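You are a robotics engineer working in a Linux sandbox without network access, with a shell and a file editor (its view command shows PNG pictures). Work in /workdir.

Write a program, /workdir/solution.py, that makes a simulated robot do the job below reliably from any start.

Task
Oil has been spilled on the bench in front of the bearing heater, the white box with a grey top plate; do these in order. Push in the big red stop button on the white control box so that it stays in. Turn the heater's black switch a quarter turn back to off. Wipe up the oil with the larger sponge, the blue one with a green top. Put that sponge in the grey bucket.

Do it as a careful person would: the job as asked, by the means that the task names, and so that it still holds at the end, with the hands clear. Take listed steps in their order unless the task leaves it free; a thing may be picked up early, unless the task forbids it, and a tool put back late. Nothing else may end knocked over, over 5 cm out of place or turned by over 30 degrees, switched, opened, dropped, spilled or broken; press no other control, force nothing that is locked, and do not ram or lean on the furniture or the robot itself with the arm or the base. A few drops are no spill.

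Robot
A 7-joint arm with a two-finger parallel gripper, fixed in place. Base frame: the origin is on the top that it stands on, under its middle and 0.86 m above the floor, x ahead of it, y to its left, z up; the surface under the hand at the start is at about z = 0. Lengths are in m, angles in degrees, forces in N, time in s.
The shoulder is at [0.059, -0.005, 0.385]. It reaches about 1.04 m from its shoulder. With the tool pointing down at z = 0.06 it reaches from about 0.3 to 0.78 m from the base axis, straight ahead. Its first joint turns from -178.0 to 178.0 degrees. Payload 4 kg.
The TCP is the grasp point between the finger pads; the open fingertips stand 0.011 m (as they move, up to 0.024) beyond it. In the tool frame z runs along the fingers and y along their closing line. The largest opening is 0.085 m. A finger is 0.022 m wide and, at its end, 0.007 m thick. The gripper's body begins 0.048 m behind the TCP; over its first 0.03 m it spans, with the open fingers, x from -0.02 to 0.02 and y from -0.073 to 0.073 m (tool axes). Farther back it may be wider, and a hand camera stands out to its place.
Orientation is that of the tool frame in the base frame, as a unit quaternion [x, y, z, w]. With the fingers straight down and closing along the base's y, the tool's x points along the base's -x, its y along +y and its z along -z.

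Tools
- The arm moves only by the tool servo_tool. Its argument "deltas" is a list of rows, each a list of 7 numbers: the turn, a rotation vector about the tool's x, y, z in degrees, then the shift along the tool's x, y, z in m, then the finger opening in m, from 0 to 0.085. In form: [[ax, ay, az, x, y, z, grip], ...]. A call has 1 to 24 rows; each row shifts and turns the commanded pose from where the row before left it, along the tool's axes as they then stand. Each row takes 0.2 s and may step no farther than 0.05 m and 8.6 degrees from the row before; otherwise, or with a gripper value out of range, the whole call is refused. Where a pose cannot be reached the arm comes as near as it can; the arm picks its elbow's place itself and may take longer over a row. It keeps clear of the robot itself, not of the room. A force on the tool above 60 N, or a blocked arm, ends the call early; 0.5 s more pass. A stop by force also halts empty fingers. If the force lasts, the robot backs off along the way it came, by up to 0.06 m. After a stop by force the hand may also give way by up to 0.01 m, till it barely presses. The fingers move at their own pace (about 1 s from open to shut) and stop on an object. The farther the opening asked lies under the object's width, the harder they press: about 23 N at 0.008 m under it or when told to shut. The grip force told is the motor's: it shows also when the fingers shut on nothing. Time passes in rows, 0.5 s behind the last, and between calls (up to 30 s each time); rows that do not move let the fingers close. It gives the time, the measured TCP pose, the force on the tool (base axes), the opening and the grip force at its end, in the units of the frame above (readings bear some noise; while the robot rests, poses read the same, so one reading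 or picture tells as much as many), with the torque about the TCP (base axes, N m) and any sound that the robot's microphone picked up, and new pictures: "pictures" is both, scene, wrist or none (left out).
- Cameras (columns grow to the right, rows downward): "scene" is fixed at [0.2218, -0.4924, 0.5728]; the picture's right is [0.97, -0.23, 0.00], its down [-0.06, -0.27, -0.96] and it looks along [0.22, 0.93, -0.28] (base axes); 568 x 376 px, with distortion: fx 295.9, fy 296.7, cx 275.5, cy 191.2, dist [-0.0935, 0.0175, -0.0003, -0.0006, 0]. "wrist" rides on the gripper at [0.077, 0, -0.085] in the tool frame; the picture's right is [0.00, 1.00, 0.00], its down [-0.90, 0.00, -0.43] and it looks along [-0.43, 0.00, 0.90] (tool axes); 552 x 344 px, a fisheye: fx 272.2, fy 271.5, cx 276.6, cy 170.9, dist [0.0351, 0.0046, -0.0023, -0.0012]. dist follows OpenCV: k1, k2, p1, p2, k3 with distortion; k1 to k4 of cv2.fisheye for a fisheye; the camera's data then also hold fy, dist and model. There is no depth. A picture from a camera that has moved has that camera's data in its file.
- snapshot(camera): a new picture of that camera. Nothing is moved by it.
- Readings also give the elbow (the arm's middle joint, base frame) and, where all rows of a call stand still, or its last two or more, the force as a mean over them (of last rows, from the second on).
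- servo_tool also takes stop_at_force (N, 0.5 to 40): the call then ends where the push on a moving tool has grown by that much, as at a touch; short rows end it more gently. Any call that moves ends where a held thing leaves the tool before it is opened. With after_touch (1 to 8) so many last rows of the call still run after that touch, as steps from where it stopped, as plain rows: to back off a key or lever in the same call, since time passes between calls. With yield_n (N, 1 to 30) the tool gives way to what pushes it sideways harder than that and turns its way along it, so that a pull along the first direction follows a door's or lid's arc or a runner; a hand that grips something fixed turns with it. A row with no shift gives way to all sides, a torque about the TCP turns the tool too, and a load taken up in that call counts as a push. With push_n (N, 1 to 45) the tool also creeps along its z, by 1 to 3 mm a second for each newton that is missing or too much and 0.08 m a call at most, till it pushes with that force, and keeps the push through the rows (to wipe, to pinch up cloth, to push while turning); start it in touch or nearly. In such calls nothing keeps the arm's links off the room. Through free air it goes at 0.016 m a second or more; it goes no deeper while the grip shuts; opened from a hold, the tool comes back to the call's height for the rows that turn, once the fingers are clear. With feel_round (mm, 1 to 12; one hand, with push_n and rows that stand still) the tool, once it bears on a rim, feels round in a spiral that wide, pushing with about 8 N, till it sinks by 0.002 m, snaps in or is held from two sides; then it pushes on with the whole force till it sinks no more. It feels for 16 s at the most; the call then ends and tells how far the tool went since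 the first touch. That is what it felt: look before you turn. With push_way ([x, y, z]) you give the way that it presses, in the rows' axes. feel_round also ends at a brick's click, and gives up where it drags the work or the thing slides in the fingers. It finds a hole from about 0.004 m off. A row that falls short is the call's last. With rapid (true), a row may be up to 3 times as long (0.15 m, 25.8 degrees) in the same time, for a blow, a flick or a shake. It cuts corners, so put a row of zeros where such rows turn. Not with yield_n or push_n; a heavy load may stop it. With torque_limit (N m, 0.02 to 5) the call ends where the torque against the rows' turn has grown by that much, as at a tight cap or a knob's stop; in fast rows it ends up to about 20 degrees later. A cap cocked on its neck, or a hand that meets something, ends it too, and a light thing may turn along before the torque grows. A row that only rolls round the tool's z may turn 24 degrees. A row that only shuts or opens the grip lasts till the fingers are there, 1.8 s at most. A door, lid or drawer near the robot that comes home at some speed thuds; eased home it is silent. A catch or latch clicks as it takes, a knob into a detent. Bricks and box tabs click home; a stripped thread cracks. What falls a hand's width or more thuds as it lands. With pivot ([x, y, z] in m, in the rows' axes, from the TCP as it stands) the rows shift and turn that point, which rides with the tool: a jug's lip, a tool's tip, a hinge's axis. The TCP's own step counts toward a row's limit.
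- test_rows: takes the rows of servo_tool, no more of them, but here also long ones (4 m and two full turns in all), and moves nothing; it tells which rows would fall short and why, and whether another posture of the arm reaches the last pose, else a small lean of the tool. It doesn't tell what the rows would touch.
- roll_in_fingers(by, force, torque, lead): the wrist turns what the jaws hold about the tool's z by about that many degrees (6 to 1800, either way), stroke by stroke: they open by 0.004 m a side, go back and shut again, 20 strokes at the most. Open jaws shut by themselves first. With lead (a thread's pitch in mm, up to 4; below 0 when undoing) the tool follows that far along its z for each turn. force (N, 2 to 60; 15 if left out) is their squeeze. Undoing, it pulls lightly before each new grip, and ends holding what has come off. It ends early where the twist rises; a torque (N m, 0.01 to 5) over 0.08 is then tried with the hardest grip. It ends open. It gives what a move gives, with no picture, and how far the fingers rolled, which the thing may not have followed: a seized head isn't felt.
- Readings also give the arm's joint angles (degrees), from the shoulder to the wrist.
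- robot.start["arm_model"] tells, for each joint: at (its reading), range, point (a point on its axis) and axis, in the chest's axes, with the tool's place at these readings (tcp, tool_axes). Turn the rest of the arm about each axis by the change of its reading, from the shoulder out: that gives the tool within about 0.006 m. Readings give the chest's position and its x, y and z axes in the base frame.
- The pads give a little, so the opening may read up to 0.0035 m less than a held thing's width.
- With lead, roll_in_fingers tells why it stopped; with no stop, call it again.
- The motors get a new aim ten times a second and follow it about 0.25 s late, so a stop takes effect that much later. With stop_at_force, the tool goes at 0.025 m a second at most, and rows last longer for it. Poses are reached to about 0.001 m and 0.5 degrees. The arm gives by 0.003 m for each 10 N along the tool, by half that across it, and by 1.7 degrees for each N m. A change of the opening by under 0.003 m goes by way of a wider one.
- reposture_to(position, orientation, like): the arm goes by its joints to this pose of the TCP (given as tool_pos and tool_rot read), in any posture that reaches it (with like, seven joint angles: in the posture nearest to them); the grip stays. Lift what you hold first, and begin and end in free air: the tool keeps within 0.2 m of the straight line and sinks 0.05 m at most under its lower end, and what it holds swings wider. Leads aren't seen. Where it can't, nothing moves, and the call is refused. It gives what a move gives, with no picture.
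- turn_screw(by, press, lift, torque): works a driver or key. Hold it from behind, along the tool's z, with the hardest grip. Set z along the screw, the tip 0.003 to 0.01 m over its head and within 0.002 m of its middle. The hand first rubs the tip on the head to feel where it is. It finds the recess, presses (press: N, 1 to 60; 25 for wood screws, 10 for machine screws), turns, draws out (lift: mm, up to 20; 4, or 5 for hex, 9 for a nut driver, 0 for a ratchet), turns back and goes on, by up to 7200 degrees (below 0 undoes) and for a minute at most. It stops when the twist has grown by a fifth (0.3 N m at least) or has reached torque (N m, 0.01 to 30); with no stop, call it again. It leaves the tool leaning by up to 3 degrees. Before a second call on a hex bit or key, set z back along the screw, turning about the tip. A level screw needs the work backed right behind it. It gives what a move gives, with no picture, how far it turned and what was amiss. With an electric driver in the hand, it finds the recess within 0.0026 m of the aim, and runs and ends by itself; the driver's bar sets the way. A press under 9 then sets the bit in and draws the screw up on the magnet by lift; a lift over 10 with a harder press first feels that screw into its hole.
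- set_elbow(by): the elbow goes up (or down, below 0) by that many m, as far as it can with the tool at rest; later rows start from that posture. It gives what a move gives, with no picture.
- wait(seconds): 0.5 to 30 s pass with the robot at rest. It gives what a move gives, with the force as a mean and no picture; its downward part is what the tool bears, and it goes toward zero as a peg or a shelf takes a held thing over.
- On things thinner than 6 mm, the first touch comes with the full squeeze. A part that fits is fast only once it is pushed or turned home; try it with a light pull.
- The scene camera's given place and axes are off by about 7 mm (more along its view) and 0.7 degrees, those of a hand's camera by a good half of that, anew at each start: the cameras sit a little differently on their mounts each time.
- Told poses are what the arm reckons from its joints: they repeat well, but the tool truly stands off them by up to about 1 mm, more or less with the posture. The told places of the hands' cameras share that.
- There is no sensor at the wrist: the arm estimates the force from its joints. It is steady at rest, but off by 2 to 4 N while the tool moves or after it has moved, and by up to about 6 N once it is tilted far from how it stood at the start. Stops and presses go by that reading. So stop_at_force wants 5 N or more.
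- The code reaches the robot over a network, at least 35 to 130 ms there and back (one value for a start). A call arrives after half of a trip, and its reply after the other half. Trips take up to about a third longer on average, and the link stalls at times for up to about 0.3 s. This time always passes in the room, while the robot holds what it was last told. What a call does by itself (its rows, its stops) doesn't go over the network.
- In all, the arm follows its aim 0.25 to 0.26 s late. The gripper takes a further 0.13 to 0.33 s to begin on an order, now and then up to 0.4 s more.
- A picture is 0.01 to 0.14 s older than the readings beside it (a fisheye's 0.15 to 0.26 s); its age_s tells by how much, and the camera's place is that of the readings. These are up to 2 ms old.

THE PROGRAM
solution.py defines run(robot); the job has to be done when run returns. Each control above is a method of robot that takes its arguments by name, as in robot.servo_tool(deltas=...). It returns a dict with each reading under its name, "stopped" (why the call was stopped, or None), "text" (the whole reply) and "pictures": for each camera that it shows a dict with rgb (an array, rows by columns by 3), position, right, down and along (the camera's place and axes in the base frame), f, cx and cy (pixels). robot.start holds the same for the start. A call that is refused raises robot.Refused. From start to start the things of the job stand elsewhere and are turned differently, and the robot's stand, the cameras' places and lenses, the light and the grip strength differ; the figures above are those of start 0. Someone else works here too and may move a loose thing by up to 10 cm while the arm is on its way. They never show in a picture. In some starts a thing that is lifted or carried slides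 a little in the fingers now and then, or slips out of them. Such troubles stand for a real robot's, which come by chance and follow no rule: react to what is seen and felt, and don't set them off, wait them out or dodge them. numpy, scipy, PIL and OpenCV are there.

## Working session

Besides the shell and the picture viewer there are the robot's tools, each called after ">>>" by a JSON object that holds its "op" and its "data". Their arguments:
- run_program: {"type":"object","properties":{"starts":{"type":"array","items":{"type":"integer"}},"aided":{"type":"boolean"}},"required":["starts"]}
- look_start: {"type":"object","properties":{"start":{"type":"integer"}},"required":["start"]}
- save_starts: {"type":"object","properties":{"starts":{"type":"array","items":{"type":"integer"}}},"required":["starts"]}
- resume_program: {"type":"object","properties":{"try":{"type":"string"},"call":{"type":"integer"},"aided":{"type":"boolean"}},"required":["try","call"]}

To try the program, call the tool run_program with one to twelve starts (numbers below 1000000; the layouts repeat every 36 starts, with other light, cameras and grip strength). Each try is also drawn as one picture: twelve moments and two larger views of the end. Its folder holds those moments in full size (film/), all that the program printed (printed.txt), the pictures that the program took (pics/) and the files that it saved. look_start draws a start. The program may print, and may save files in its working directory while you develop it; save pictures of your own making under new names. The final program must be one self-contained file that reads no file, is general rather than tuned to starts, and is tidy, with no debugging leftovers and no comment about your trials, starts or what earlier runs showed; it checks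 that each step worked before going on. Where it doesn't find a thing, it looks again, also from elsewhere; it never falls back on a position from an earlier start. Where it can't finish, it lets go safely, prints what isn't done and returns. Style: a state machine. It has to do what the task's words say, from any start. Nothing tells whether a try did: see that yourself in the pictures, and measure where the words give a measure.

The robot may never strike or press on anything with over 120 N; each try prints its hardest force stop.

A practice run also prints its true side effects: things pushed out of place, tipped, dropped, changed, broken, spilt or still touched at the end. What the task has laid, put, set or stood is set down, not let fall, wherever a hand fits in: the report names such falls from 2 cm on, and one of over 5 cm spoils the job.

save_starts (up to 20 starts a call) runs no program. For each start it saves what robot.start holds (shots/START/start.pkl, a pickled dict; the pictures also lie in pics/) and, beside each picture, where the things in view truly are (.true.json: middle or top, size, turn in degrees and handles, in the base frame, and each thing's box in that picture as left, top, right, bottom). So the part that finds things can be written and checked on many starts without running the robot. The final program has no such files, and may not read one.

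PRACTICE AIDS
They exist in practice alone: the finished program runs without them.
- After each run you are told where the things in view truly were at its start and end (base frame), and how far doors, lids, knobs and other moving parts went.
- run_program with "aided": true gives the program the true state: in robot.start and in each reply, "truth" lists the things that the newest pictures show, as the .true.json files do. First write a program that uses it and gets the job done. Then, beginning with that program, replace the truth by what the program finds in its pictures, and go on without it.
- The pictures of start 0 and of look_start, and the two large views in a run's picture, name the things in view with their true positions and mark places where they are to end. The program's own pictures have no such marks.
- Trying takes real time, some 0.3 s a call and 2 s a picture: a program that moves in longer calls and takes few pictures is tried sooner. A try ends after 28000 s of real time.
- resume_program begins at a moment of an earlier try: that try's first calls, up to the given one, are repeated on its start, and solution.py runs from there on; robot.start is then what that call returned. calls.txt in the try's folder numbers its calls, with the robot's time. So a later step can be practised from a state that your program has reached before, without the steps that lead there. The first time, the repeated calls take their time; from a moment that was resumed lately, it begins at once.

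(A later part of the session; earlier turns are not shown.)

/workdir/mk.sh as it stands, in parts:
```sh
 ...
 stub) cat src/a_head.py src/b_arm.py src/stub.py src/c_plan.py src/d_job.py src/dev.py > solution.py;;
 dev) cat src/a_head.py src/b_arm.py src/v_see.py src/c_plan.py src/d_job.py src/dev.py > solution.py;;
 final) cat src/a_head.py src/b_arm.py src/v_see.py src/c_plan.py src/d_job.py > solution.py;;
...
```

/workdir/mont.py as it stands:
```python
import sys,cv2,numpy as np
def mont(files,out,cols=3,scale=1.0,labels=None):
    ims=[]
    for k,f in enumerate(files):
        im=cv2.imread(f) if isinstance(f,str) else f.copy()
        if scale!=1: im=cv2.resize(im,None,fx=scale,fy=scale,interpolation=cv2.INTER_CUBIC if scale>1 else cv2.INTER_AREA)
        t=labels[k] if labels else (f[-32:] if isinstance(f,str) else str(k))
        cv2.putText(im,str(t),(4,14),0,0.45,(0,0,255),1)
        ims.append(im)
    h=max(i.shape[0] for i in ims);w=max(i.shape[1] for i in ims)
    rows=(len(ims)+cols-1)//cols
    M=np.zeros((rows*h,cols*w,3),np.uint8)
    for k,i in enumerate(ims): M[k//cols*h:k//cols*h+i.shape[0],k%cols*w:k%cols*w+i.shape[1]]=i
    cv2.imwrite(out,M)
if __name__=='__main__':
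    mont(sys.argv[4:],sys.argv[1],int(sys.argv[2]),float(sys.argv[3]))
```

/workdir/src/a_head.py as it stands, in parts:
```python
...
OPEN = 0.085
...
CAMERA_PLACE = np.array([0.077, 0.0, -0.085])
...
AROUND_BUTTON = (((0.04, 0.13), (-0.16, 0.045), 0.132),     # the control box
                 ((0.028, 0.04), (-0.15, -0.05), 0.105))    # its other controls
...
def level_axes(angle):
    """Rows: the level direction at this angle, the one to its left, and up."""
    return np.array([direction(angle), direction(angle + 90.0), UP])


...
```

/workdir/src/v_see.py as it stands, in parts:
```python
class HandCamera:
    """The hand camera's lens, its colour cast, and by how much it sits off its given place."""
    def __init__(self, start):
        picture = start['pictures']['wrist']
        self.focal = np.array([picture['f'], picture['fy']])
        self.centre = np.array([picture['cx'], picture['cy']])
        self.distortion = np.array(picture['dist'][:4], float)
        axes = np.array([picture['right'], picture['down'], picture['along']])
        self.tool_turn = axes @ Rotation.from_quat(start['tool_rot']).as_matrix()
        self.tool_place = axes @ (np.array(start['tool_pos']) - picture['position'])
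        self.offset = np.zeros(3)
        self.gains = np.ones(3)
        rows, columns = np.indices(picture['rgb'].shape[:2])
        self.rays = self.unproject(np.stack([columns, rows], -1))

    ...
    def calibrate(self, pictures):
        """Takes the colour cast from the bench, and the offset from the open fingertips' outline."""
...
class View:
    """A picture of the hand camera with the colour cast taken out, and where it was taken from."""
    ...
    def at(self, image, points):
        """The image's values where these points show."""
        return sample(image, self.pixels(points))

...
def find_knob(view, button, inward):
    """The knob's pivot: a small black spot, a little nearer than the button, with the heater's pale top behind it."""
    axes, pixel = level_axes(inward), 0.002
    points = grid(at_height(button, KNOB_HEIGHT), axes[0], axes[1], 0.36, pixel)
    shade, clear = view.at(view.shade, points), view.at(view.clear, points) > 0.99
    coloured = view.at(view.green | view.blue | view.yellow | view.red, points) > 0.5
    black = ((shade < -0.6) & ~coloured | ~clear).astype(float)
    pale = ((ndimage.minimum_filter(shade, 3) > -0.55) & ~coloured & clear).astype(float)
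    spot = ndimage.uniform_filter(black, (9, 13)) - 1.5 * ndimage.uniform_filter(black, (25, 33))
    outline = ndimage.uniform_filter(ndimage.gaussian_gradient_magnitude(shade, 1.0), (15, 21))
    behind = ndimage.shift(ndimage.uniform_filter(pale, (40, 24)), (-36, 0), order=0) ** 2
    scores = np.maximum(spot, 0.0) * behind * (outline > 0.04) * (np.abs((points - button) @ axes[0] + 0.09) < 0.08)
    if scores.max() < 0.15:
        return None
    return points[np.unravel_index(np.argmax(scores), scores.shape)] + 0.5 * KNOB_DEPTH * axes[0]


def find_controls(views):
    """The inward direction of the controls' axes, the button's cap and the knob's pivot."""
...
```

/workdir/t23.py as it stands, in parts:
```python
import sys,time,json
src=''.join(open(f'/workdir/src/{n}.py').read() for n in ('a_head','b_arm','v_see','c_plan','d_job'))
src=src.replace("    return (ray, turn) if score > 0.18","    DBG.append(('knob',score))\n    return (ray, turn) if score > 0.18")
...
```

>>> {"op": "run_program", "data": {"starts": [360,361,362,363,365,366,369,370,372,380,381,383]}}

```text
start 360: the program ran to its end; ended at 158 s after 84 calls; force stops 0; side effects: none; picture: runs/017_start360/film.png
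truly, at the start (base frame, m): cell stop button middle [0.671, -0.049, 0.075], slid to 0.0 (shut 0.0, open 0.006); heater switch middle [0.708, 0.129, 0.045], turned to 90.0 degrees (shut 0.0, open 90.0); cleaning sponge middle [0.61, 0.023, 0.016]; bucket middle [0.315, 0.284, 0.133], turned -47.0 degrees; degreaser spray bottle trigger middle [0.411, -0.381, 0.18], turned to -0.0 degrees (shut 0.0, open 20.0)
truly, at the end (base frame, m): cell stop button middle [0.675, -0.053, 0.075], slid to 0.006 (shut 0.0, open 0.006); heater switch middle [0.708, 0.129, 0.045], turned to 0.0 degrees (shut 0.0, open 90.0); cleaning sponge middle [0.326, 0.29, 0.02]; bucket middle [0.315, 0.284, 0.133], turned -47.0 degrees; bucket handle middle [0.217, 0.194, 0.238], turned to 93.0 degrees (shut 93.0, open -93.0); dowel pin middle [0.226, -0.014, 0.036], turned -45.0 degrees
truly, parts that move: cell stop button slides from 0 (shut) to 6 (open) mm: 0 at the start, 0 to 6 on the way, 6 at the end; heater switch turns from 0 (shut) to 90 (open) degrees: 90 at the start, -0 to 90 on the way, 0 at the end; degreaser spray bottle trigger turns from 0 (shut) to 20 (open) degrees: -0 at the start, -0 to -0 on the way, -0 at the end; bucket handle turns from 93 (shut) to -93 (open) degrees: 93 at the start, 93 to 93 on the way, 93 at the end; reset button slides from 0 (shut) to 4 (open) mm: -0 at the start, -0 to -0 on the way, -0 at the end; bench scale tare button slides from 0 (shut) to 2 (open) mm: -0 at the start, -0 to -0 on the way, -0 at the end; gauge lifting handle slides from 0 (shut) to 42 (open) mm: -0 at the start, -0 to -0 on the way, -0 at the end; middle bench drawer slides from 0 (shut) to 380 (open) mm: 0 at the start, 0 to 0 on the way, 0 at the end
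The stop button stays 6.1 mm in; heard: click.
The switch stands 0 degrees from off.
The job is done.

start 361: the program ran to its end; ended at 178 s after 106 calls; force stops 0; side effects: none; picture: runs/017_start361/film.png
truly, at the start (base frame, m): cell stop button middle [0.671, -0.049, 0.075], slid to 0.0 (shut 0.0, open 0.006); heater switch middle [0.708, 0.129, 0.045], turned to 90.0 degrees (shut 0.0, open 90.0); cleaning sponge middle [0.525, 0.12, 0.016]; bucket middle [0.36, 0.383, 0.133], turned -59.0 degrees; degreaser spray bottle trigger middle [0.411, -0.381, 0.18], turned to -0.0 degrees (shut 0.0, open 20.0)
truly, at the end (base frame, m): cell stop button middle [0.675, -0.053, 0.075], slid to 0.006 (shut 0.0, open 0.006); heater switch middle [0.708, 0.129, 0.045], turned to -0.0 degrees (shut 0.0, open 90.0); cleaning sponge middle [0.371, 0.388, 0.02]; bucket middle [0.36, 0.383, 0.133], turned -59.0 degrees; bucket handle middle [0.246, 0.314, 0.238], turned to 93.0 degrees (shut 93.0, open -93.0)
truly, parts that move: cell stop button slides from 0 (shut) to 6 (open) mm: 0 at the start, 0 to 6 on the way, 6 at the end; heater switch turns from 0 (shut) to 90 (open) degrees: 90 at the start, -0 to 90 on the way, -0 at the end; degreaser spray bottle trigger turns from 0 (shut) to 20 (open) degrees: -0 at the start, -0 to -0 on the way, -0 at the end; bucket handle turns from 93 (shut) to -93 (open) degrees: 93 at the start, 93 to 93 on the way, 93 at the end; reset button slides from 0 (shut) to 4 (open) mm: -0 at the start, -0 to -0 on the way, -0 at the end; bench scale tare button slides from 0 (shut) to 2 (open) mm: -0 at the start, -0 to -0 on the way, -0 at the end; gauge lifting handle slides from 0 (shut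) to 42 (open) mm: -0 at the start, -0 to -0 on the way, -0 at the end
The stop button stays 6.3 mm in; heard: click.
The switch does not show from close by.
The switch stands 52 degrees from off.
The switch stands -1 degrees from off.
The job is done.

start 362: the program ran to its end; ended at 135 s after 82 calls; force stops 0; side effects: none; picture: runs/017_start362/film.png
truly, at the start (base frame, m): cell stop button middle [0.706, -0.013, 0.075], slid to 0.0 (shut 0.0, open 0.006); heater switch middle [0.744, 0.165, 0.045], turned to 90.0 degrees (shut 0.0, open 90.0); cleaning sponge middle [0.528, 0.062, 0.016]; bucket middle [0.33, 0.325, 0.133], turned 62.0 degrees; bucket handle middle [0.447, 0.262, 0.238], turned to 93.0 degrees (shut 93.0, open -93.0)
truly, at the end (base frame, m): cell stop button middle [0.711, -0.017, 0.075], slid to 0.006 (shut 0.0, open 0.006); heater switch middle [0.744, 0.165, 0.045], turned to -0.0 degrees (shut 0.0, open 90.0); cleaning sponge middle [0.345, 0.328, 0.02]; bucket middle [0.33, 0.325, 0.133], turned 62.0 degrees; bucket handle middle [0.447, 0.262, 0.238], turned to 93.0 degrees (shut 93.0, open -93.0); dowel pin middle [0.354, 0.071, 0.028], turned -45.0 degrees; dowel pin middle [0.293, 0.053, 0.036], turned -45.0 degrees; dowel pin middle [0.262, 0.021, 0.036], turned -45.0 degrees
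truly, parts that move: cell stop button slides from 0 (shut) to 6 (open) mm: 0 at the start, 0 to 6 on the way, 6 at the end; heater switch turns from 0 (shut) to 90 (open) degrees: 90 at the start, -0 to 90 on the way, -0 at the end; bucket handle turns from 93 (shut) to -93 (open) degrees: 93 at the start, 93 to 93 on the way, 93 at the end; reset button slides from 0 (shut) to 4 (open) mm: -0 at the start, -0 to -0 on the way, -0 at the end; bench scale tare button slides from 0 (shut) to 2 (open) mm: -0 at the start, -0 to -0 on the way, -0 at the end; gauge lifting handle slides from 0 (shut) to 42 (open) mm: -0 at the start, -0 to -0 on the way, -0 at the end; degreaser spray bottle trigger turns from 0 (shut) to 20 (open) degrees: -0 at the start, -0 to -0 on the way, -0 at the end
The stop button stays 5.9 mm in; heard: click.
The switch stands 0 degrees from off.
The job is done.

start 363: the program ran to its end; ended at 138 s after 83 calls; force stops 0; side effects: none; picture: runs/017_start363/film.png
truly, at the start (base frame, m): cell stop button middle [0.706, -0.013, 0.075], slid to 0.0 (shut 0.0, open 0.006); heater switch middle [0.744, 0.165, 0.045], turned to 90.0 degrees (shut 0.0, open 90.0); cleaning sponge middle [0.549, 0.384, 0.016]; bucket middle [0.284, 0.33, 0.133], turned -44.0 degrees; bucket handle middle [0.192, 0.234, 0.238], turned to 93.0 degrees (shut 93.0, open -93.0)
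truly, at the end (base frame, m): cell stop button middle [0.711, -0.017, 0.075], slid to 0.006 (shut 0.0, open 0.006); heater switch middle [0.744, 0.165, 0.045], turned to 0.0 degrees (shut 0.0, open 90.0); cleaning sponge middle [0.297, 0.335, 0.02]; bucket middle [0.284, 0.33, 0.133], turned -44.0 degrees; bucket handle middle [0.192, 0.234, 0.238], turned to 93.0 degrees (shut 93.0, open -93.0); dowel pin middle [0.293, 0.053, 0.036], turned -45.0 degrees; dowel pin middle [0.354, 0.071, 0.028], turned -45.0 degrees; dowel pin middle [0.262, 0.021, 0.036], turned -45.0 degrees
truly, parts that move: cell stop button slides from 0 (shut) to 6 (open) mm: 0 at the start, 0 to 6 on the way, 6 at the end; heater switch turns from 0 (shut) to 90 (open) degrees: 90 at the start, -0 to 90 on the way, 0 at the end; bucket handle turns from 93 (shut) to -93 (open) degrees: 93 at the start, 93 to 93 on the way, 93 at the end; reset button slides from 0 (shut) to 4 (open) mm: -0 at the start, -0 to -0 on the way, -0 at the end; bench scale tare button slides from 0 (shut) to 2 (open) mm: -0 at the start, -0 to -0 on the way, -0 at the end; gauge lifting handle slides from 0 (shut) to 42 (open) mm: -0 at the start, -0 to -0 on the way, -0 at the end; degreaser spray bottle trigger turns from 0 (shut) to 20 (open) degrees: -0 at the start, -0 to -0 on the way, -0 at the end
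The stop button stays 5.8 mm in; heard: click.
The switch stands 0 degrees from off.
The job is done.

start 365: the program ran to its end; ended at 152 s after 85 calls; force stops 0; side effects: none; picture: runs/017_start365/film.png
truly, at the start (base frame, m): cell stop button middle [0.671, -0.049, 0.075], slid to 0.0 (shut 0.0, open 0.006); heater switch middle [0.708, 0.129, 0.045], turned to 90.0 degrees (shut 0.0, open 90.0); cleaning sponge middle [0.539, -0.001, 0.016]; bucket middle [0.373, 0.313, 0.133], turned -118.0 degrees; degreaser spray bottle trigger middle [0.411, -0.381, 0.18], turned to -0.0 degrees (shut 0.0, open 20.0); degreaser spray bottle middle [0.389, -0.403, 0.112], turned -135.0 degrees
truly, at the end (base frame, m): cell stop button middle [0.675, -0.053, 0.075], slid to 0.006 (shut 0.0, open 0.006); heater switch middle [0.708, 0.129, 0.045], turned to -0.0 degrees (shut 0.0, open 90.0); cleaning sponge middle [0.382, 0.304, 0.02]; bucket middle [0.373, 0.313, 0.133], turned -118.0 degrees; bucket handle middle [0.255, 0.375, 0.238], turned to 93.0 degrees (shut 93.0, open -93.0); dowel pin middle [0.318, 0.035, 0.028], turned -45.0 degrees; dowel pin middle [0.258, 0.018, 0.036], turned -45.0 degrees
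truly, parts that move: cell stop button slides from 0 (shut) to 6 (open) mm: 0 at the start, 0 to 6 on the way, 6 at the end; heater switch turns from 0 (shut) to 90 (open) degrees: 90 at the start, -0 to 90 on the way, -0 at the end; degreaser spray bottle trigger turns from 0 (shut) to 20 (open) degrees: -0 at the start, -0 to -0 on the way, -0 at the end; bucket handle turns from 93 (shut) to -93 (open) degrees: 93 at the start, 93 to 93 on the way, 93 at the end; reset button slides from 0 (shut) to 4 (open) mm: -0 at the start, -0 to -0 on the way, -0 at the end; bench scale tare button slides from 0 (shut) to 2 (open) mm: -0 at the start, -0 to -0 on the way, -0 at the end; gauge lifting handle slides from 0 (shut) to 42 (open) mm: -0 at the start, -0 to -0 on the way, -0 at the end
The stop button stays 5.4 mm in; heard: click.
The switch stands 0 degrees from off.
The job is done.

start 366: the program ran to its end; ended at 150 s after 84 calls; force stops 0; side effects: none; picture: runs/017_start366/film.png
truly, at the start (base frame, m): cell stop button middle [0.636, -0.084, 0.075], slid to 0.0 (shut 0.0, open 0.006); heater switch middle [0.673, 0.094, 0.045], turned to 90.0 degrees (shut 0.0, open 90.0); cleaning sponge middle [0.541, -0.006, 0.016]; bucket middle [0.301, 0.254, 0.133], turned 144.0 degrees
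truly, at the end (base frame, m): cell stop button middle [0.64, -0.088, 0.075], slid to 0.006 (shut 0.0, open 0.006); heater switch middle [0.673, 0.094, 0.045], turned to -0.0 degrees (shut 0.0, open 90.0); cleaning sponge middle [0.32, 0.258, 0.02]; bucket middle [0.301, 0.254, 0.133], turned 144.0 degrees; bucket handle middle [0.379, 0.361, 0.238], turned to 93.0 degrees (shut 93.0, open -93.0)
truly, parts that move: cell stop button slides from 0 (shut) to 6 (open) mm: 0 at the start, 0 to 6 on the way, 6 at the end; heater switch turns from 0 (shut) to 90 (open) degrees: 90 at the start, -0 to 90 on the way, -0 at the end; bucket handle turns from 93 (shut) to -93 (open) degrees: 93 at the start, 93 to 93 on the way, 93 at the end; reset button slides from 0 (shut) to 4 (open) mm: -0 at the start, -0 to -0 on the way, -0 at the end; bench scale tare button slides from 0 (shut) to 2 (open) mm: -0 at the start, -0 to -0 on the way, -0 at the end; gauge lifting handle slides from 0 (shut) to 42 (open) mm: -0 at the start, -0 to -0 on the way, -0 at the end; degreaser spray bottle trigger turns from 0 (shut) to 20 (open) degrees: -0 at the start, -0 to -0 on the way, -0 at the end; middle bench drawer slides from 0 (shut) to 380 (open) mm: 0 at the start, 0 to 0 on the way, 0 at the end
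The stop button stays 5.3 mm in; heard: click.
The switch stands 0 degrees from off.
The job is done.

start 369: the program ran to its end; ended at 156 s after 93 calls; force stops 0; side effects: none; picture: runs/017_start369/film.png
truly, at the start (base frame, m): cell stop button middle [0.671, -0.049, 0.075], slid to 0.0 (shut 0.0, open 0.006); heater switch middle [0.708, 0.129, 0.045], turned to 90.0 degrees (shut 0.0, open 90.0); cleaning sponge middle [0.549, 0.104, 0.016]; bucket middle [0.44, 0.38, 0.133], turned -116.0 degrees; degreaser spray bottle trigger middle [0.411, -0.381, 0.18], turned to -0.0 degrees (shut 0.0, open 20.0)
truly, at the end (base frame, m): cell stop button middle [0.675, -0.053, 0.075], slid to 0.006 (shut 0.0, open 0.006); heater switch middle [0.708, 0.129, 0.045], turned to -0.0 degrees (shut 0.0, open 90.0); cleaning sponge middle [0.453, 0.394, 0.02]; bucket middle [0.44, 0.38, 0.133], turned -116.0 degrees; bucket handle middle [0.321, 0.437, 0.238], turned to 93.0 degrees (shut 93.0, open -93.0)
truly, parts that move: cell stop button slides from 0 (shut) to 6 (open) mm: 0 at the start, 0 to 6 on the way, 6 at the end; heater switch turns from 0 (shut) to 90 (open) degrees: 90 at the start, -0 to 90 on the way, -0 at the end; degreaser spray bottle trigger turns from 0 (shut) to 20 (open) degrees: -0 at the start, -0 to -0 on the way, -0 at the end; bucket handle turns from 93 (shut) to -93 (open) degrees: 93 at the start, 93 to 93 on the way, 93 at the end; reset button slides from 0 (shut) to 4 (open) mm: -0 at the start, -0 to -0 on the way, -0 at the end; bench scale tare button slides from 0 (shut) to 2 (open) mm: -0 at the start, -0 to -0 on the way, -0 at the end; gauge lifting handle slides from 0 (shut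) to 42 (open) mm: -0 at the start, -0 to -0 on the way, -0 at the end
The stop button stays 5.5 mm in; heard: click.
The switch stands 52 degrees from off.
The switch stands 0 degrees from off.
The job is done.

start 370: the program ran to its end; ended at 183 s after 110 calls; force stops 0; side effects: none; picture: runs/017_start370/film.png
truly, at the start (base frame, m): cell stop button middle [0.671, -0.049, 0.075], slid to 0.0 (shut 0.0, open 0.006); heater switch middle [0.708, 0.129, 0.045], turned to 90.0 degrees (shut 0.0, open 90.0); cleaning sponge middle [0.621, -0.018, 0.016]; bucket middle [0.399, 0.356, 0.133], turned -41.0 degrees; bucket handle middle [0.313, 0.255, 0.238], turned to 93.0 degrees (shut 93.0, open -93.0)
truly, at the end (base frame, m): cell stop button middle [0.675, -0.053, 0.075], slid to 0.006 (shut 0.0, open 0.006); heater switch middle [0.708, 0.129, 0.045], turned to -0.0 degrees (shut 0.0, open 90.0); cleaning sponge middle [0.407, 0.368, 0.02]; bucket middle [0.399, 0.356, 0.133], turned -41.0 degrees; bucket handle middle [0.313, 0.255, 0.238], turned to 93.0 degrees (shut 93.0, open -93.0)
truly, parts that move: cell stop button slides from 0 (shut) to 6 (open) mm: 0 at the start, 0 to 6 on the way, 6 at the end; heater switch turns from 0 (shut) to 90 (open) degrees: 90 at the start, -0 to 90 on the way, -0 at the end; bucket handle turns from 93 (shut) to -93 (open) degrees: 93 at the start, 93 to 93 on the way, 93 at the end; reset button slides from 0 (shut) to 4 (open) mm: -0 at the start, -0 to -0 on the way, -0 at the end; bench scale tare button slides from 0 (shut) to 2 (open) mm: -0 at the start, -0 to -0 on the way, -0 at the end; degreaser spray bottle trigger turns from 0 (shut) to 20 (open) degrees: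 -0 at the start, -0 to -0 on the way, -0 at the end; gauge lifting handle slides from 0 (shut) to 42 (open) mm: -0 at the start, -0 to -0 on the way, -0 at the end; middle bench drawer slides from 0 (shut) to 380 (open) mm: 0 at the start, 0 to 0 on the way, 0 at the end
The stop button stays 5.9 mm in; heard: click.
The switch stands 0 degrees from off.
The job is done.

start 372: the program ran to its end; ended at 152 s after 85 calls; force stops 0; side effects: none; picture: runs/017_start372/film.png
truly, at the start (base frame, m): cell stop button middle [0.706, -0.013, 0.075], slid to 0.0 (shut 0.0, open 0.006); heater switch middle [0.744, 0.165, 0.045], turned to 90.0 degrees (shut 0.0, open 90.0); cleaning sponge middle [0.524, 0.097, 0.016]; bucket middle [0.468, 0.406, 0.133], turned 133.0 degrees; degreaser spray bottle trigger middle [0.446, -0.346, 0.18], turned to -0.0 degrees (shut 0.0, open 20.0)
truly, at the end (base frame, m): cell stop button middle [0.711, -0.017, 0.075], slid to 0.006 (shut 0.0, open 0.006); heater switch middle [0.744, 0.165, 0.045], turned to -0.0 degrees (shut 0.0, open 90.0); cleaning sponge middle [0.475, 0.418, 0.02]; bucket middle [0.468, 0.406, 0.133], turned 133.0 degrees; bucket handle middle [0.565, 0.497, 0.238], turned to 93.0 degrees (shut 93.0, open -93.0)
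truly, parts that move: cell stop button slides from 0 (shut) to 6 (open) mm: 0 at the start, 0 to 6 on the way, 6 at the end; heater switch turns from 0 (shut) to 90 (open) degrees: 90 at the start, -0 to 90 on the way, -0 at the end; degreaser spray bottle trigger turns from 0 (shut) to 20 (open) degrees: -0 at the start, -0 to -0 on the way, -0 at the end; bucket handle turns from 93 (shut) to -93 (open) degrees: 93 at the start, 93 to 93 on the way, 93 at the end; reset button slides from 0 (shut) to 4 (open) mm: -0 at the start, -0 to -0 on the way, -0 at the end; bench scale tare button slides from 0 (shut) to 2 (open) mm: -0 at the start, -0 to -0 on the way, -0 at the end; gauge lifting handle slides from 0 (shut) to 42 (open) mm: -0 at the start, -0 to -0 on the way, -0 at the end
The stop button stays 6.0 mm in; heard: click.
The switch stands 0 degrees from off.
The job is done.

start 380: the program ran to its end; ended at 176 s after 111 calls; force stops 0; side effects: none; picture: runs/017_start380/film.png
truly, at the start (base frame, m): cell stop button middle [0.671, -0.049, 0.075], slid to 0.0 (shut 0.0, open 0.006); heater switch middle [0.708, 0.129, 0.045], turned to 90.0 degrees (shut 0.0, open 90.0); cleaning sponge middle [0.616, 0.121, 0.016]; bucket middle [0.351, 0.267, 0.133], turned 129.0 degrees; bucket handle middle [0.455, 0.35, 0.238], turned to 93.0 degrees (shut 93.0, open -93.0)
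truly, at the end (base frame, m): cell stop button middle [0.675, -0.053, 0.075], slid to 0.006 (shut 0.0, open 0.006); heater switch middle [0.708, 0.129, 0.045], turned to -0.0 degrees (shut 0.0, open 90.0); cleaning sponge middle [0.364, 0.272, 0.02]; bucket middle [0.351, 0.267, 0.133], turned 129.0 degrees; bucket handle middle [0.455, 0.35, 0.238], turned to 93.0 degrees (shut 93.0, open -93.0); oiling sponge middle [0.412, -0.027, 0.015]
truly, parts that move: cell stop button slides from 0 (shut) to 6 (open) mm: 0 at the start, 0 to 6 on the way, 6 at the end; heater switch turns from 0 (shut) to 90 (open) degrees: 90 at the start, -0 to 90 on the way, -0 at the end; bucket handle turns from 93 (shut) to -93 (open) degrees: 93 at the start, 93 to 93 on the way, 93 at the end; reset button slides from 0 (shut) to 4 (open) mm: -0 at the start, -0 to -0 on the way, -0 at the end; bench scale tare button slides from 0 (shut) to 2 (open) mm: -0 at the start, -0 to -0 on the way, -0 at the end; gauge lifting handle slides from 0 (shut) to 42 (open) mm: -0 at the start, -0 to -0 on the way, -0 at the end; degreaser spray bottle trigger turns from 0 (shut) to 20 (open) degrees: -0 at the start, -0 to -0 on the way, -0 at the end; middle bench drawer slides from 0 (shut) to 380 (open) mm: 0 at the start, 0 to 0 on the way, 0 at the end
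The stop button stays 5.8 mm in; heard: click.
The switch stands 1 degrees from off.
The job is done.

start 381: the program ran to its end; ended at 144 s after 84 calls; force stops 0; side effects: none; picture: runs/017_start381/film.png
truly, at the start (base frame, m): cell stop button middle [0.671, -0.049, 0.075], slid to 0.0 (shut 0.0, open 0.006); heater switch middle [0.708, 0.129, 0.045], turned to 90.0 degrees (shut 0.0, open 90.0); cleaning sponge middle [0.588, -0.02, 0.016]; bucket middle [0.358, 0.297, 0.133], turned 150.0 degrees; bucket handle middle [0.425, 0.412, 0.238], turned to 93.0 degrees (shut 93.0, open -93.0)
truly, at the end (base frame, m): cell stop button middle [0.675, -0.053, 0.075], slid to 0.006 (shut 0.0, open 0.006); heater switch middle [0.708, 0.129, 0.045], turned to -0.0 degrees (shut 0.0, open 90.0); cleaning sponge middle [0.365, 0.287, 0.02]; bucket middle [0.358, 0.297, 0.133], turned 150.0 degrees; bucket handle middle [0.425, 0.412, 0.238], turned to 93.0 degrees (shut 93.0, open -93.0); dowel pin middle [0.318, 0.035, 0.028], turned -45.0 degrees; dowel pin middle [0.258, 0.018, 0.036], turned -45.0 degrees
truly, parts that move: cell stop button slides from 0 (shut) to 6 (open) mm: 0 at the start, 0 to 6 on the way, 6 at the end; heater switch turns from 0 (shut) to 90 (open) degrees: 90 at the start, -0 to 90 on the way, -0 at the end; bucket handle turns from 93 (shut) to -93 (open) degrees: 93 at the start, 93 to 93 on the way, 93 at the end; reset button slides from 0 (shut) to 4 (open) mm: -0 at the start, -0 to -0 on the way, -0 at the end; bench scale tare button slides from 0 (shut) to 2 (open) mm: -0 at the start, -0 to -0 on the way, -0 at the end; gauge lifting handle slides from 0 (shut) to 42 (open) mm: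 -0 at the start, -0 to -0 on the way, -0 at the end; degreaser spray bottle trigger turns from 0 (shut) to 20 (open) degrees: -0 at the start, -0 to -0 on the way, -0 at the end; middle bench drawer slides from 0 (shut) to 380 (open) mm: 0 at the start, 0 to 0 on the way, 0 at the end
The stop button stays 6.3 mm in; heard: click.
The switch stands 0 degrees from off.
The job is done.

start 383: the program ran to its end; ended at 178 s after 109 calls; force stops 0; side effects: none; picture: runs/017_start383/film.png
truly, at the start (base frame, m): cell stop button middle [0.671, -0.049, 0.075], slid to 0.0 (shut 0.0, open 0.006); heater switch middle [0.708, 0.129, 0.045], turned to 90.0 degrees (shut 0.0, open 90.0); cleaning sponge middle [0.651, 0.122, 0.016]; bucket middle [0.385, 0.351, 0.133], turned -100.0 degrees; bucket handle middle [0.254, 0.374, 0.238], turned to 93.0 degrees (shut 93.0, open -93.0)
truly, at the end (base frame, m): cell stop button middle [0.675, -0.053, 0.075], slid to 0.006 (shut 0.0, open 0.006); heater switch middle [0.708, 0.129, 0.045], turned to 0.0 degrees (shut 0.0, open 90.0); cleaning sponge middle [0.398, 0.357, 0.02]; bucket middle [0.385, 0.351, 0.133], turned -100.0 degrees; bucket handle middle [0.254, 0.374, 0.238], turned to 93.0 degrees (shut 93.0, open -93.0)
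truly, parts that move: cell stop button slides from 0 (shut) to 6 (open) mm: 0 at the start, 0 to 6 on the way, 6 at the end; heater switch turns from 0 (shut) to 90 (open) degrees: 90 at the start, -0 to 90 on the way, 0 at the end; bucket handle turns from 93 (shut) to -93 (open) degrees: 93 at the start, 93 to 93 on the way, 93 at the end; reset button slides from 0 (shut) to 4 (open) mm: -0 at the start, -0 to -0 on the way, -0 at the end; bench scale tare button slides from 0 (shut) to 2 (open) mm: -0 at the start, -0 to -0 on the way, -0 at the end; degreaser spray bottle trigger turns from 0 (shut) to 20 (open) degrees: -0 at the start, -0 to -0 on the way, -0 at the end; gauge lifting handle slides from 0 (shut) to 42 (open) mm: -0 at the start, -0 to -0 on the way, -0 at the end
The stop button stays 5.9 mm in; heard: click.
The switch stands -1 degrees from off.
The job is done.
```

```bash
cd /workdir && cp solution.py good_final.py && ls runs/017_start361/pics | grep png | tr '\n' ' '; ls runs/017_start361/film | tr '\n' ' '; python3 - <<'EOF'
import glob,cv2,numpy as np
from mont import mont
P=sorted(glob.glob('/workdir/runs/017_start361/pics/*_wrist.png'))
mont([cv2.imread(p) for p in P[1:10]],'v/a.png',3,1.0,[p[-13:-10] for p in P[1:10]])
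ims=[];lab=[]
for d in sorted(glob.glob('/workdir/runs/017_*')):
    P=sorted(glob.glob(d+'/pics/*_wrist.png'))
    ims.append(np.hstack([cv2.imread(P[1])[130:330,170:400],cv2.imread(P[-4])[:200,150:400],cv2.imread(P[-1])[40:240,190:370]])); lab.append(d[-8:])
mont(ims,'v/b.png',3,0.9,lab)
EOF
```

```text
000_scene.png 000_wrist.png 005_wrist.png 009_wrist.png 012_wrist.png 021_wrist.png 025_wrist.png 028_wrist.png 033_wrist.png 037_wrist.png 040_wrist.png 044_wrist.png 057_wrist.png 068_wrist.png 073_wrist.png 078_wrist.png 082_wrist.png 088_wrist.png 094_wrist.png 111_wrist.png 113_wrist.png 117_wrist.png 129_wrist.png 00_0s.png 01_21s.png 02_34s.png 03_53s.png 04_64s.png 05_78s.png 06_90s.png 07_103s.png 08_115s.png 09_146s.png 10_166s.png 11_178s.png 
```

View /workdir/v/a.png

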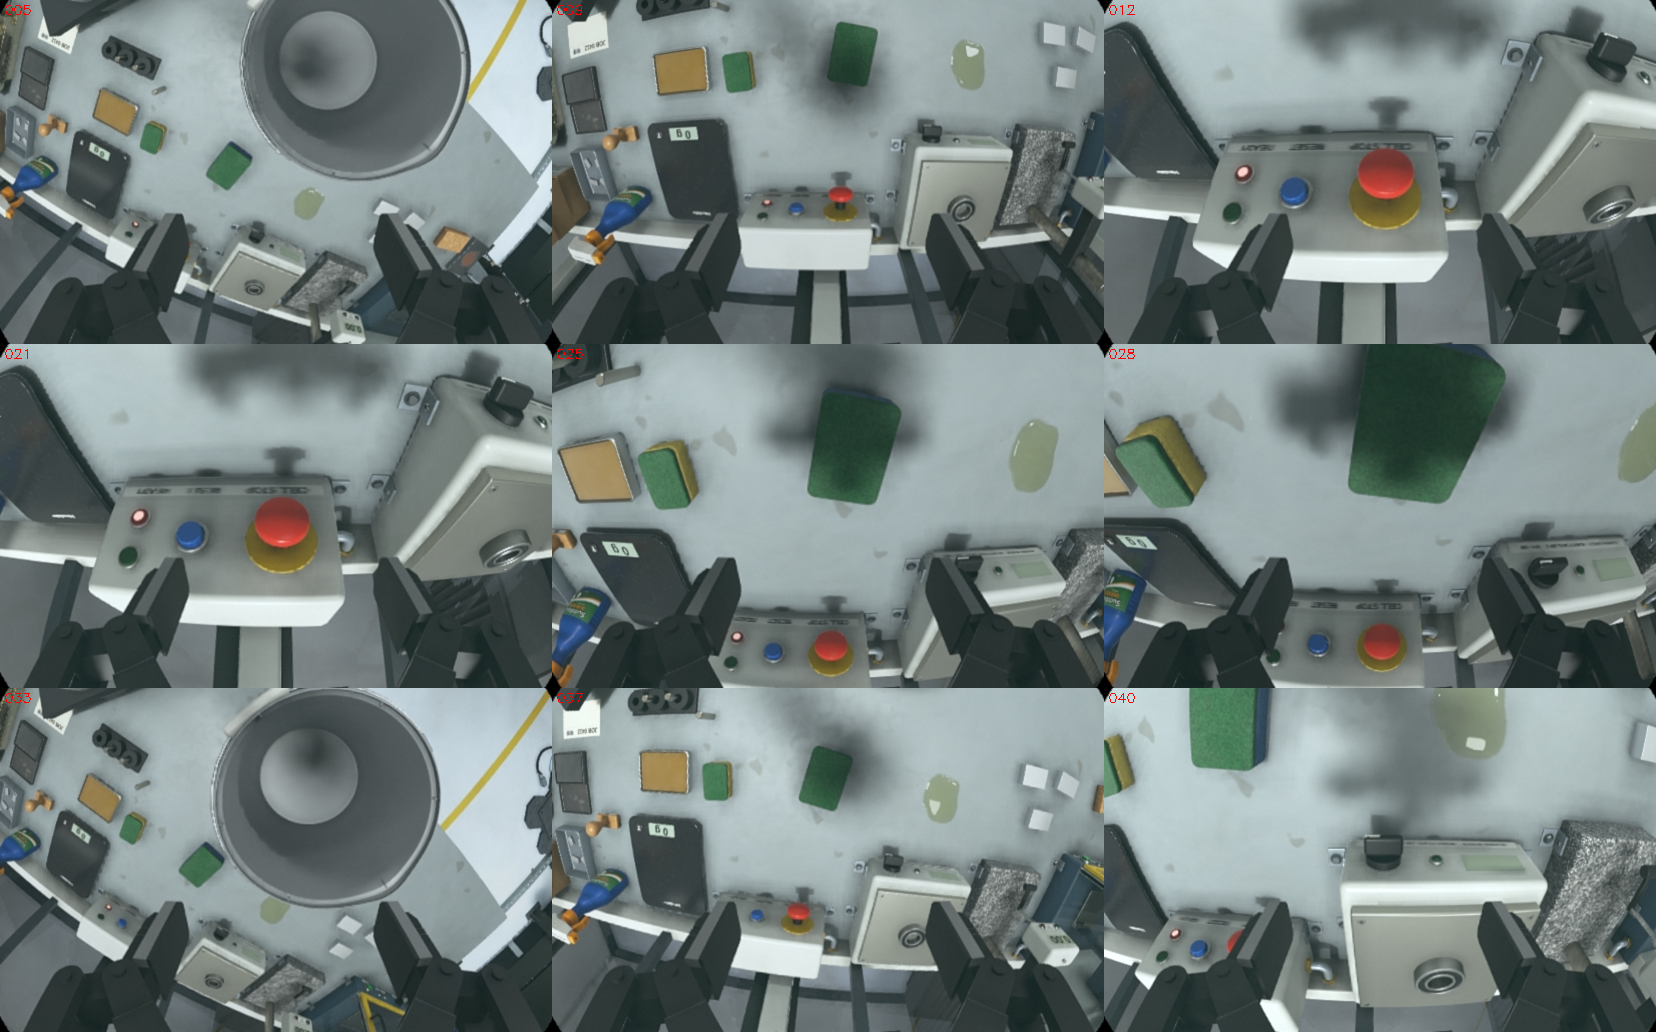

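View /workdir/v/b.png

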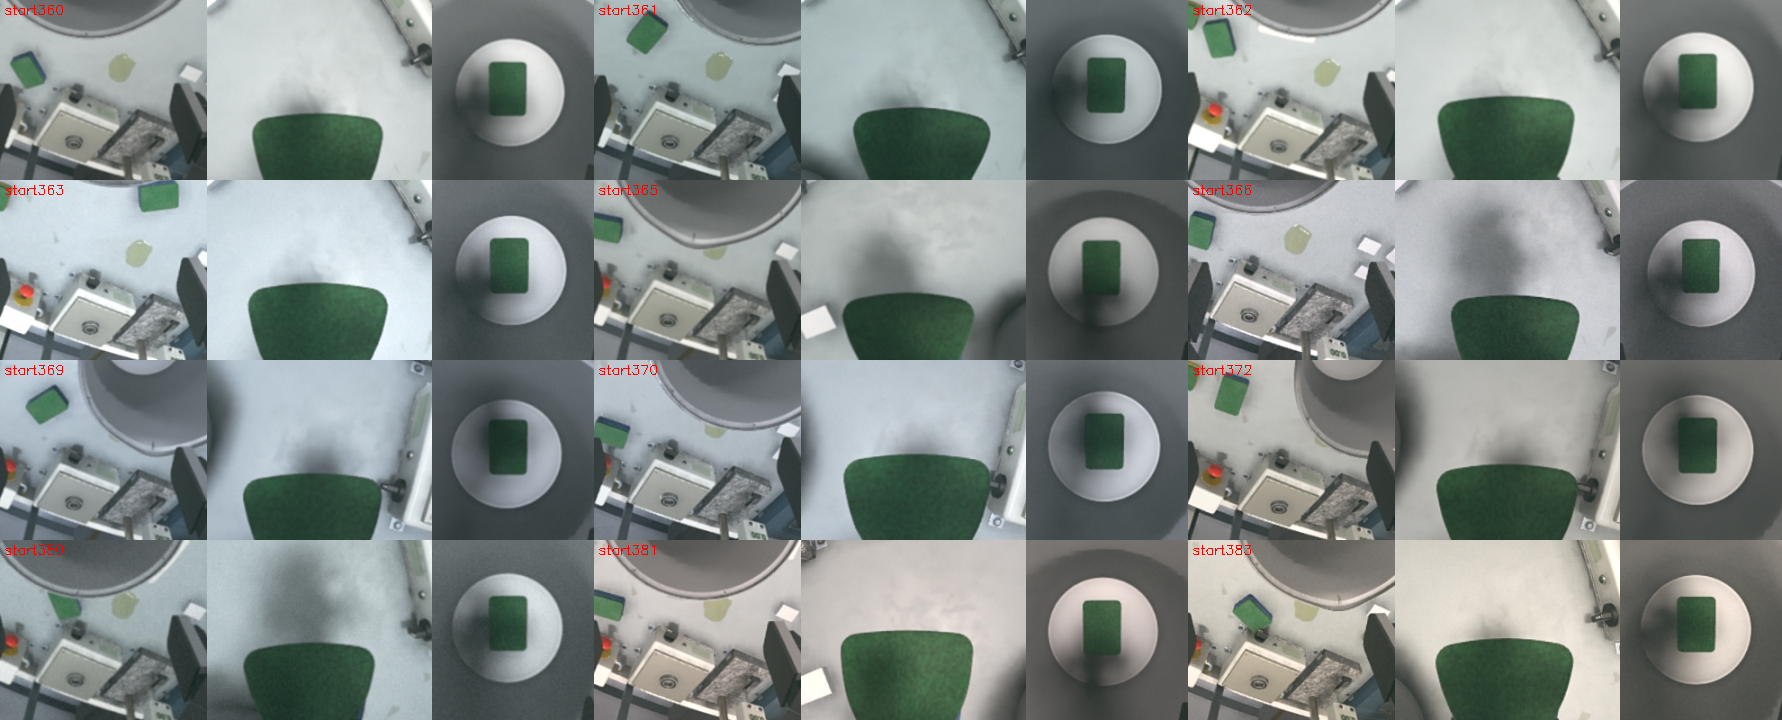

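```bash
cd /workdir && cat > t27.py <<'EOF'
import sys,json,glob,pickle
src=''.join(open(f'/workdir/src/{n}.py').read() for n in ('a_head','b_arm','v_see','c_plan','d_job'))
src=src.replace("    if scores.max() < 0.15:","    DBG.append((points,scores,black,pale,coloured,view.at(view.rgb,points)))\n    if scores.max() < 0.15:")
DBG=[]
exec(compile(src,'all','exec'))
from mont import mont
from multiprocessing import Pool
def pic(p):
    j=json.load(open(p[:-4]+'.json')); j['rgb']=cv2.imread(p)[...,::-1].copy(); return j
def load(d):
    P=sorted(glob.glob(d+'/pics/*_wrist.png')); p0=pic(P[0])
    ax=np.array([p0['right'],p0['down'],p0['along']])
    st=dict(pictures={'wrist':p0},tool_rot=[0,1,0,0],tool_pos=np.array(p0['position'])-Rotation.from_quat([0,1,0,0]).as_matrix()@CAMERA_PLACE)
    cam=HandCamera(st); ps=[pic(p) for p in P[1:3]]
    for p in ps:
        p['position']=np.array(p['position'])
    cam.calibrate([p0]+ps); return [View(p,cam,OPEN) for p in ps]
def one(d,show=False):
    cv2.setNumThreads(1)
    V=load(d); DBG.clear(); c=find_controls(V)
    if c is None: return d[-12:]+' NONE'
    pts,sc=DBG[-1][:2]; ax=level_axes(c[0]); true=c[1]+np.array([-0.102,0.152,-0.03])@ax
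    near=np.linalg.norm(pts-true,axis=2)<0.04
    if show:
        f=lambda a:cv2.cvtColor(np.uint8(np.clip(a*255,0,255)),8)
        mont([np.uint8(np.clip(DBG[-1][5],0,255))[...,::-1].copy(),f(sc*1.6),f(DBG[-1][2]),f(DBG[-1][3]),f(DBG[-1][4]*1.0)],'v/a.png',3,1.4,['rgb','score','black','pale','col'])
    return '%s true %.2f other %.2f at %s'%(d[-12:],sc[near].max(),sc[~near].max(),((pts[~near][np.argmax(sc[~near])]-c[1])@ax.T)[:2].round(2))
if __name__=='__main__':
    print(one('runs/017_start361',True))
    if len(sys.argv)>1:
        D=[d for d in sorted(glob.glob('runs/01[0-57-9]_*'))]
        with Pool(2) as p: R=p.map(one,D)
        for r in R:
            if 'NONE' in r or float(r.split()[4])>0.08 or float(r.split()[2])<0.4: print(r)
        print(len(R))
EOF
python3 t27.py all
```

```text
017_start361 true 0.49 other 0.56 at [-0.17  0.  ]
/010_start10 true 0.52 other 0.11 at [-0.11  0.33]
/010_start15 true 0.41 other 0.30 at [-0.11  0.32]
/010_start21 true 0.55 other 0.10 at [-0.11  0.33]
/010_start23 true 0.49 other 0.19 at [-0.09  0.11]
/010_start33 true 0.52 other 0.28 at [-0.04  0.11]
/011_start38 true 0.51 other 0.17 at [-0.11  0.33]
/012_start39 true 0.48 other 0.16 at [-0.11  0.33]
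/012_start41 true 0.51 other 0.10 at [-0.08  0.34]
/012_start45 true 0.46 other 0.11 at [-0.11  0.33]
/012_start48 true 0.41 other 0.19 at [-0.17 -0.08]
/012_start62 true 0.46 other 0.09 at [-0.11  0.33]
/012_start65 true 0.46 other 0.17 at [-0.11  0.33]
/012_start67 true 0.48 other 0.10 at [-0.11  0.33]
/012_start68 true 0.54 other 0.10 at [-0.11  0.33]
/012_start71 true 0.44 other 0.17 at [-0.11  0.33]
/013_start40 true 0.49 other 0.17 at [-0.11  0.33]
/013_start51 true 0.39 other 0.25 at [-0.11  0.32]
/014_start44 true 0.54 other 0.10 at [-0.08  0.34]
/014_start47 true 0.54 other 0.12 at [-0.08  0.33]
/014_start50 true 0.50 other 0.17 at [-0.11  0.32]
/014_start52 true 0.49 other 0.13 at [-0.14  0.01]
/014_start53 true 0.48 other 0.16 at [-0.11  0.32]
/014_start54 true 0.53 other 0.23 at [-0.16 -0.07]
/014_start55 true 0.51 other 0.11 at [-0.11  0.33]
/014_start58 true 0.47 other 0.18 at [-0.11  0.33]
/014_start60 true 0.43 other 0.10 at [-0.11  0.33]
/014_start61 true 0.47 other 0.19 at [-0.11  0.33]
/014_start63 true 0.45 other 0.39 at [-0.17 -0.06]
15_start1003 true 0.45 other 0.09 at [-0.11  0.33]
15_start2010 true 0.51 other 0.46 at [-0.17  0.05]
15_start3021 true 0.49 other 0.23 at [-0.04  0.11]
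5_start40007 true 0.50 other 0.11 at [-0.07  0.34]
_start512345 true 0.48 other 0.18 at [-0.11  0.33]
/015_start64 true 0.55 other 0.50 at [-0.16  0.01]
/015_start66 true 0.54 other 0.45 at [-0.17  0.05]
/015_start70 true 0.53 other 0.10 at [-0.11  0.33]
_start777777 true 0.46 other 0.23 at [-0.05  0.1 ]
/015_start88 true 0.53 other 0.13 at [-0.14  0.01]
/015_start96 true 0.54 other 0.10 at [-0.08  0.34]
/015_start99 true 0.49 other 0.42 at [-0.17 -0.06]
017_start360 true 0.55 other 0.11 at [-0.07  0.34]
017_start361 true 0.49 other 0.56 at [-0.17  0.  ]
017_start362 true 0.49 other 0.18 at [-0.11  0.33]
017_start363 true 0.50 other 0.18 at [-0.11  0.33]
017_start365 true 0.54 other 0.11 at [-0.11  0.33]
017_start369 true 0.47 other 0.13 at [-0.15  0.  ]
017_start370 true 0.52 other 0.11 at [-0.11  0.33]
017_start372 true 0.43 other 0.16 at [-0.12  0.33]
017_start380 true 0.51 other 0.11 at [-0.11  0.34]
017_start381 true 0.54 other 0.09 at [-0.11  0.33]
017_start383 true 0.51 other 0.18 at [-0.09  0.11]
56
```

View /workdir/v/a.png

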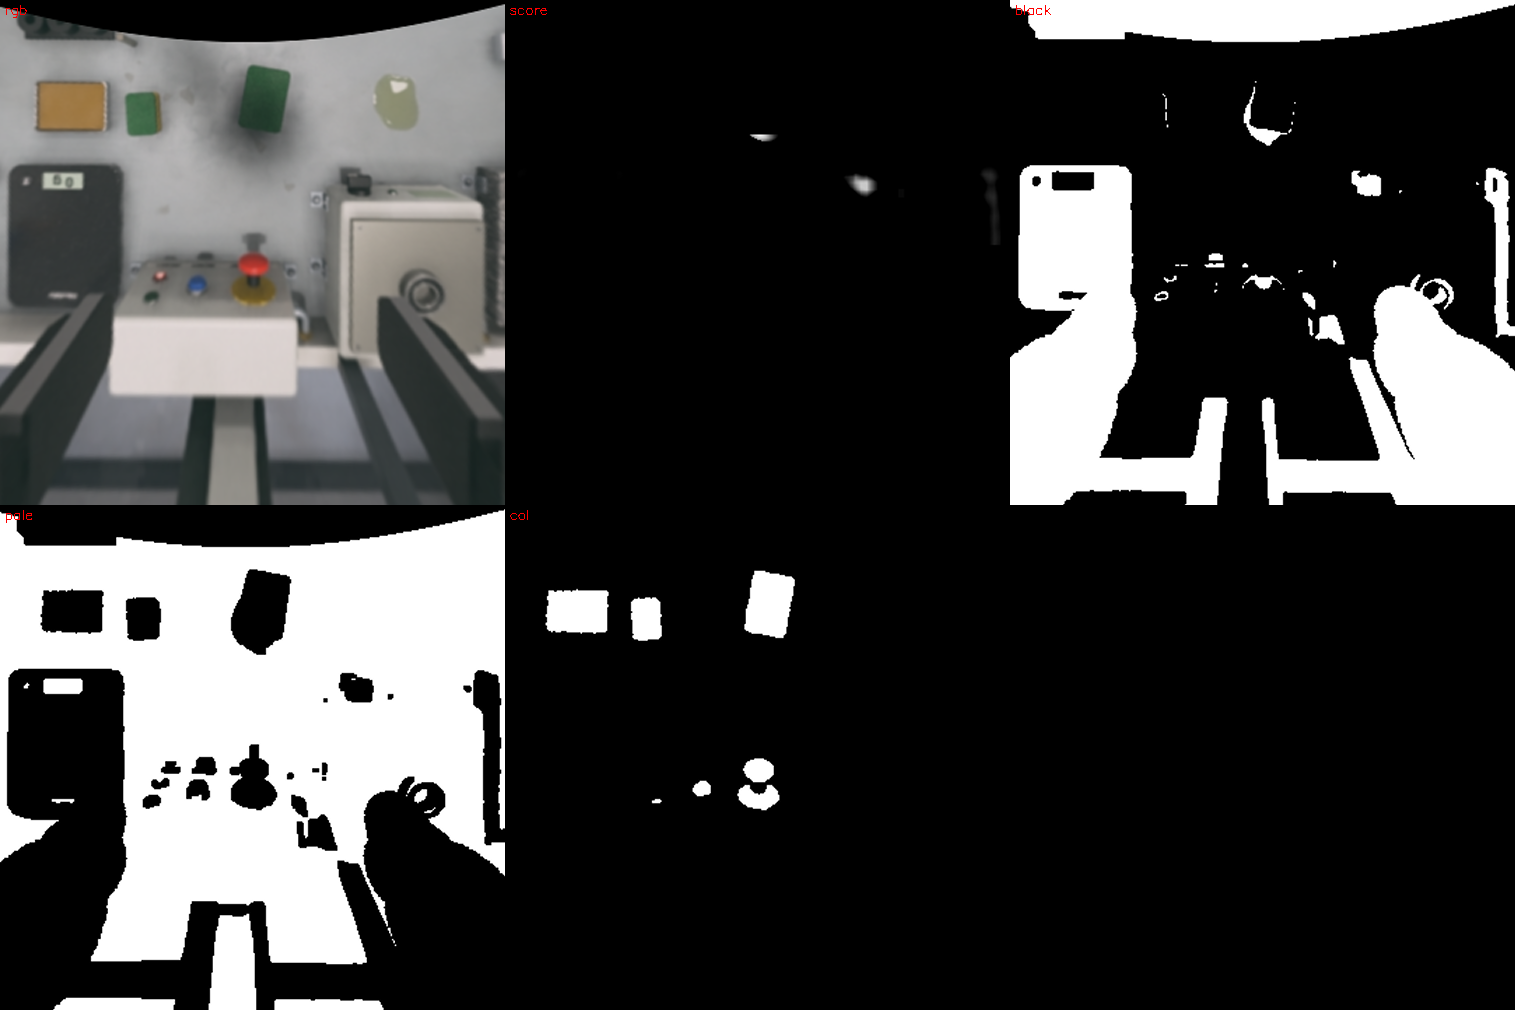

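```bash
cd /workdir && python3 - <<'EOF'
p='src/v_see.py'; s=open(p).read()
old=s[s.index('    outline = ndimage.uniform_filter(ndimage.gaussian_gradient'):s.index('    if scores.max() < 0.15:')]
new='''    edges = ndimage.gaussian_gradient_magnitude(shade, 1.0) * ~ndimage.binary_dilation(coloured, iterations=4)
    sharp = ndimage.uniform_filter(edges, (15, 21)) > 0.04
    behind = ndimage.shift(ndimage.uniform_filter(pale, (40, 24)), (-36, 0), order=0) ** 2
    depth, aside, _ = np.moveaxis((points - button) @ axes.T, 2, 0)
    left, right = AROUND_BUTTON[0][1]
    possible = (np.abs(depth + 0.09) < 0.08) & ((aside < left - 0.03) | (aside > right + 0.03))
    scores = np.maximum(spot, 0.0) * behind * sharp * possible
'''
s=s.replace(old,new)
s=s.replace('''"""The knob's pivot: a small black spot, a little nearer than the button, with the heater's pale top behind it."""''',
'''"""The knob's pivot: a small, sharp black spot beside the control box, with the heater's pale top behind it."""''')
s=s.replace("    left, right = AROUND_BUTTON[0][1]\n","    box_from, box_to = AROUND_BUTTON[0][1]\n").replace("((aside < left - 0.03) | (aside > right + 0.03))","((aside < box_from - 0.03) | (aside > box_to + 0.03))")
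open(p,'w').write(s)
EOF
sed -i 's/float(r.split()\[4\])>0.08/float(r.split()[4])>0.2/' t27.py; python3 t27.py all; echo "--- edge cue alone"; sed 's/^DBG=\[\]/src=src.replace(" \& ((aside < box_from - 0.03) | (aside > box_to + 0.03))",""); DBG=[]/' t27.py > t27b.py; python3 t27b.py all
```

```text
017_start361 true 0.49 other 0.10 at [-0.11  0.33]
/010_start15 true 0.41 other 0.30 at [-0.11  0.32]
/010_start33 true 0.52 other 0.27 at [-0.05  0.11]
/013_start51 true 0.39 other 0.25 at [-0.11  0.32]
15_start3021 true 0.49 other 0.22 at [-0.04  0.11]
_start777777 true 0.46 other 0.22 at [-0.04  0.11]
56
--- edge cue alone
017_start361 true 0.49 other 0.10 at [-0.11  0.33]
/010_start15 true 0.41 other 0.30 at [-0.11  0.32]
/010_start33 true 0.52 other 0.27 at [-0.05  0.11]
/013_start51 true 0.39 other 0.25 at [-0.11  0.32]
15_start3021 true 0.49 other 0.22 at [-0.04  0.11]
_start777777 true 0.46 other 0.22 at [-0.04  0.11]
56
```

```bash
cd /workdir && sed "s#runs/017_start361#runs/010_start15#" t27.py > t27b.py && python3 t27b.py
```

```text
/010_start15 true 0.41 other 0.30 at [-0.11  0.32]
```

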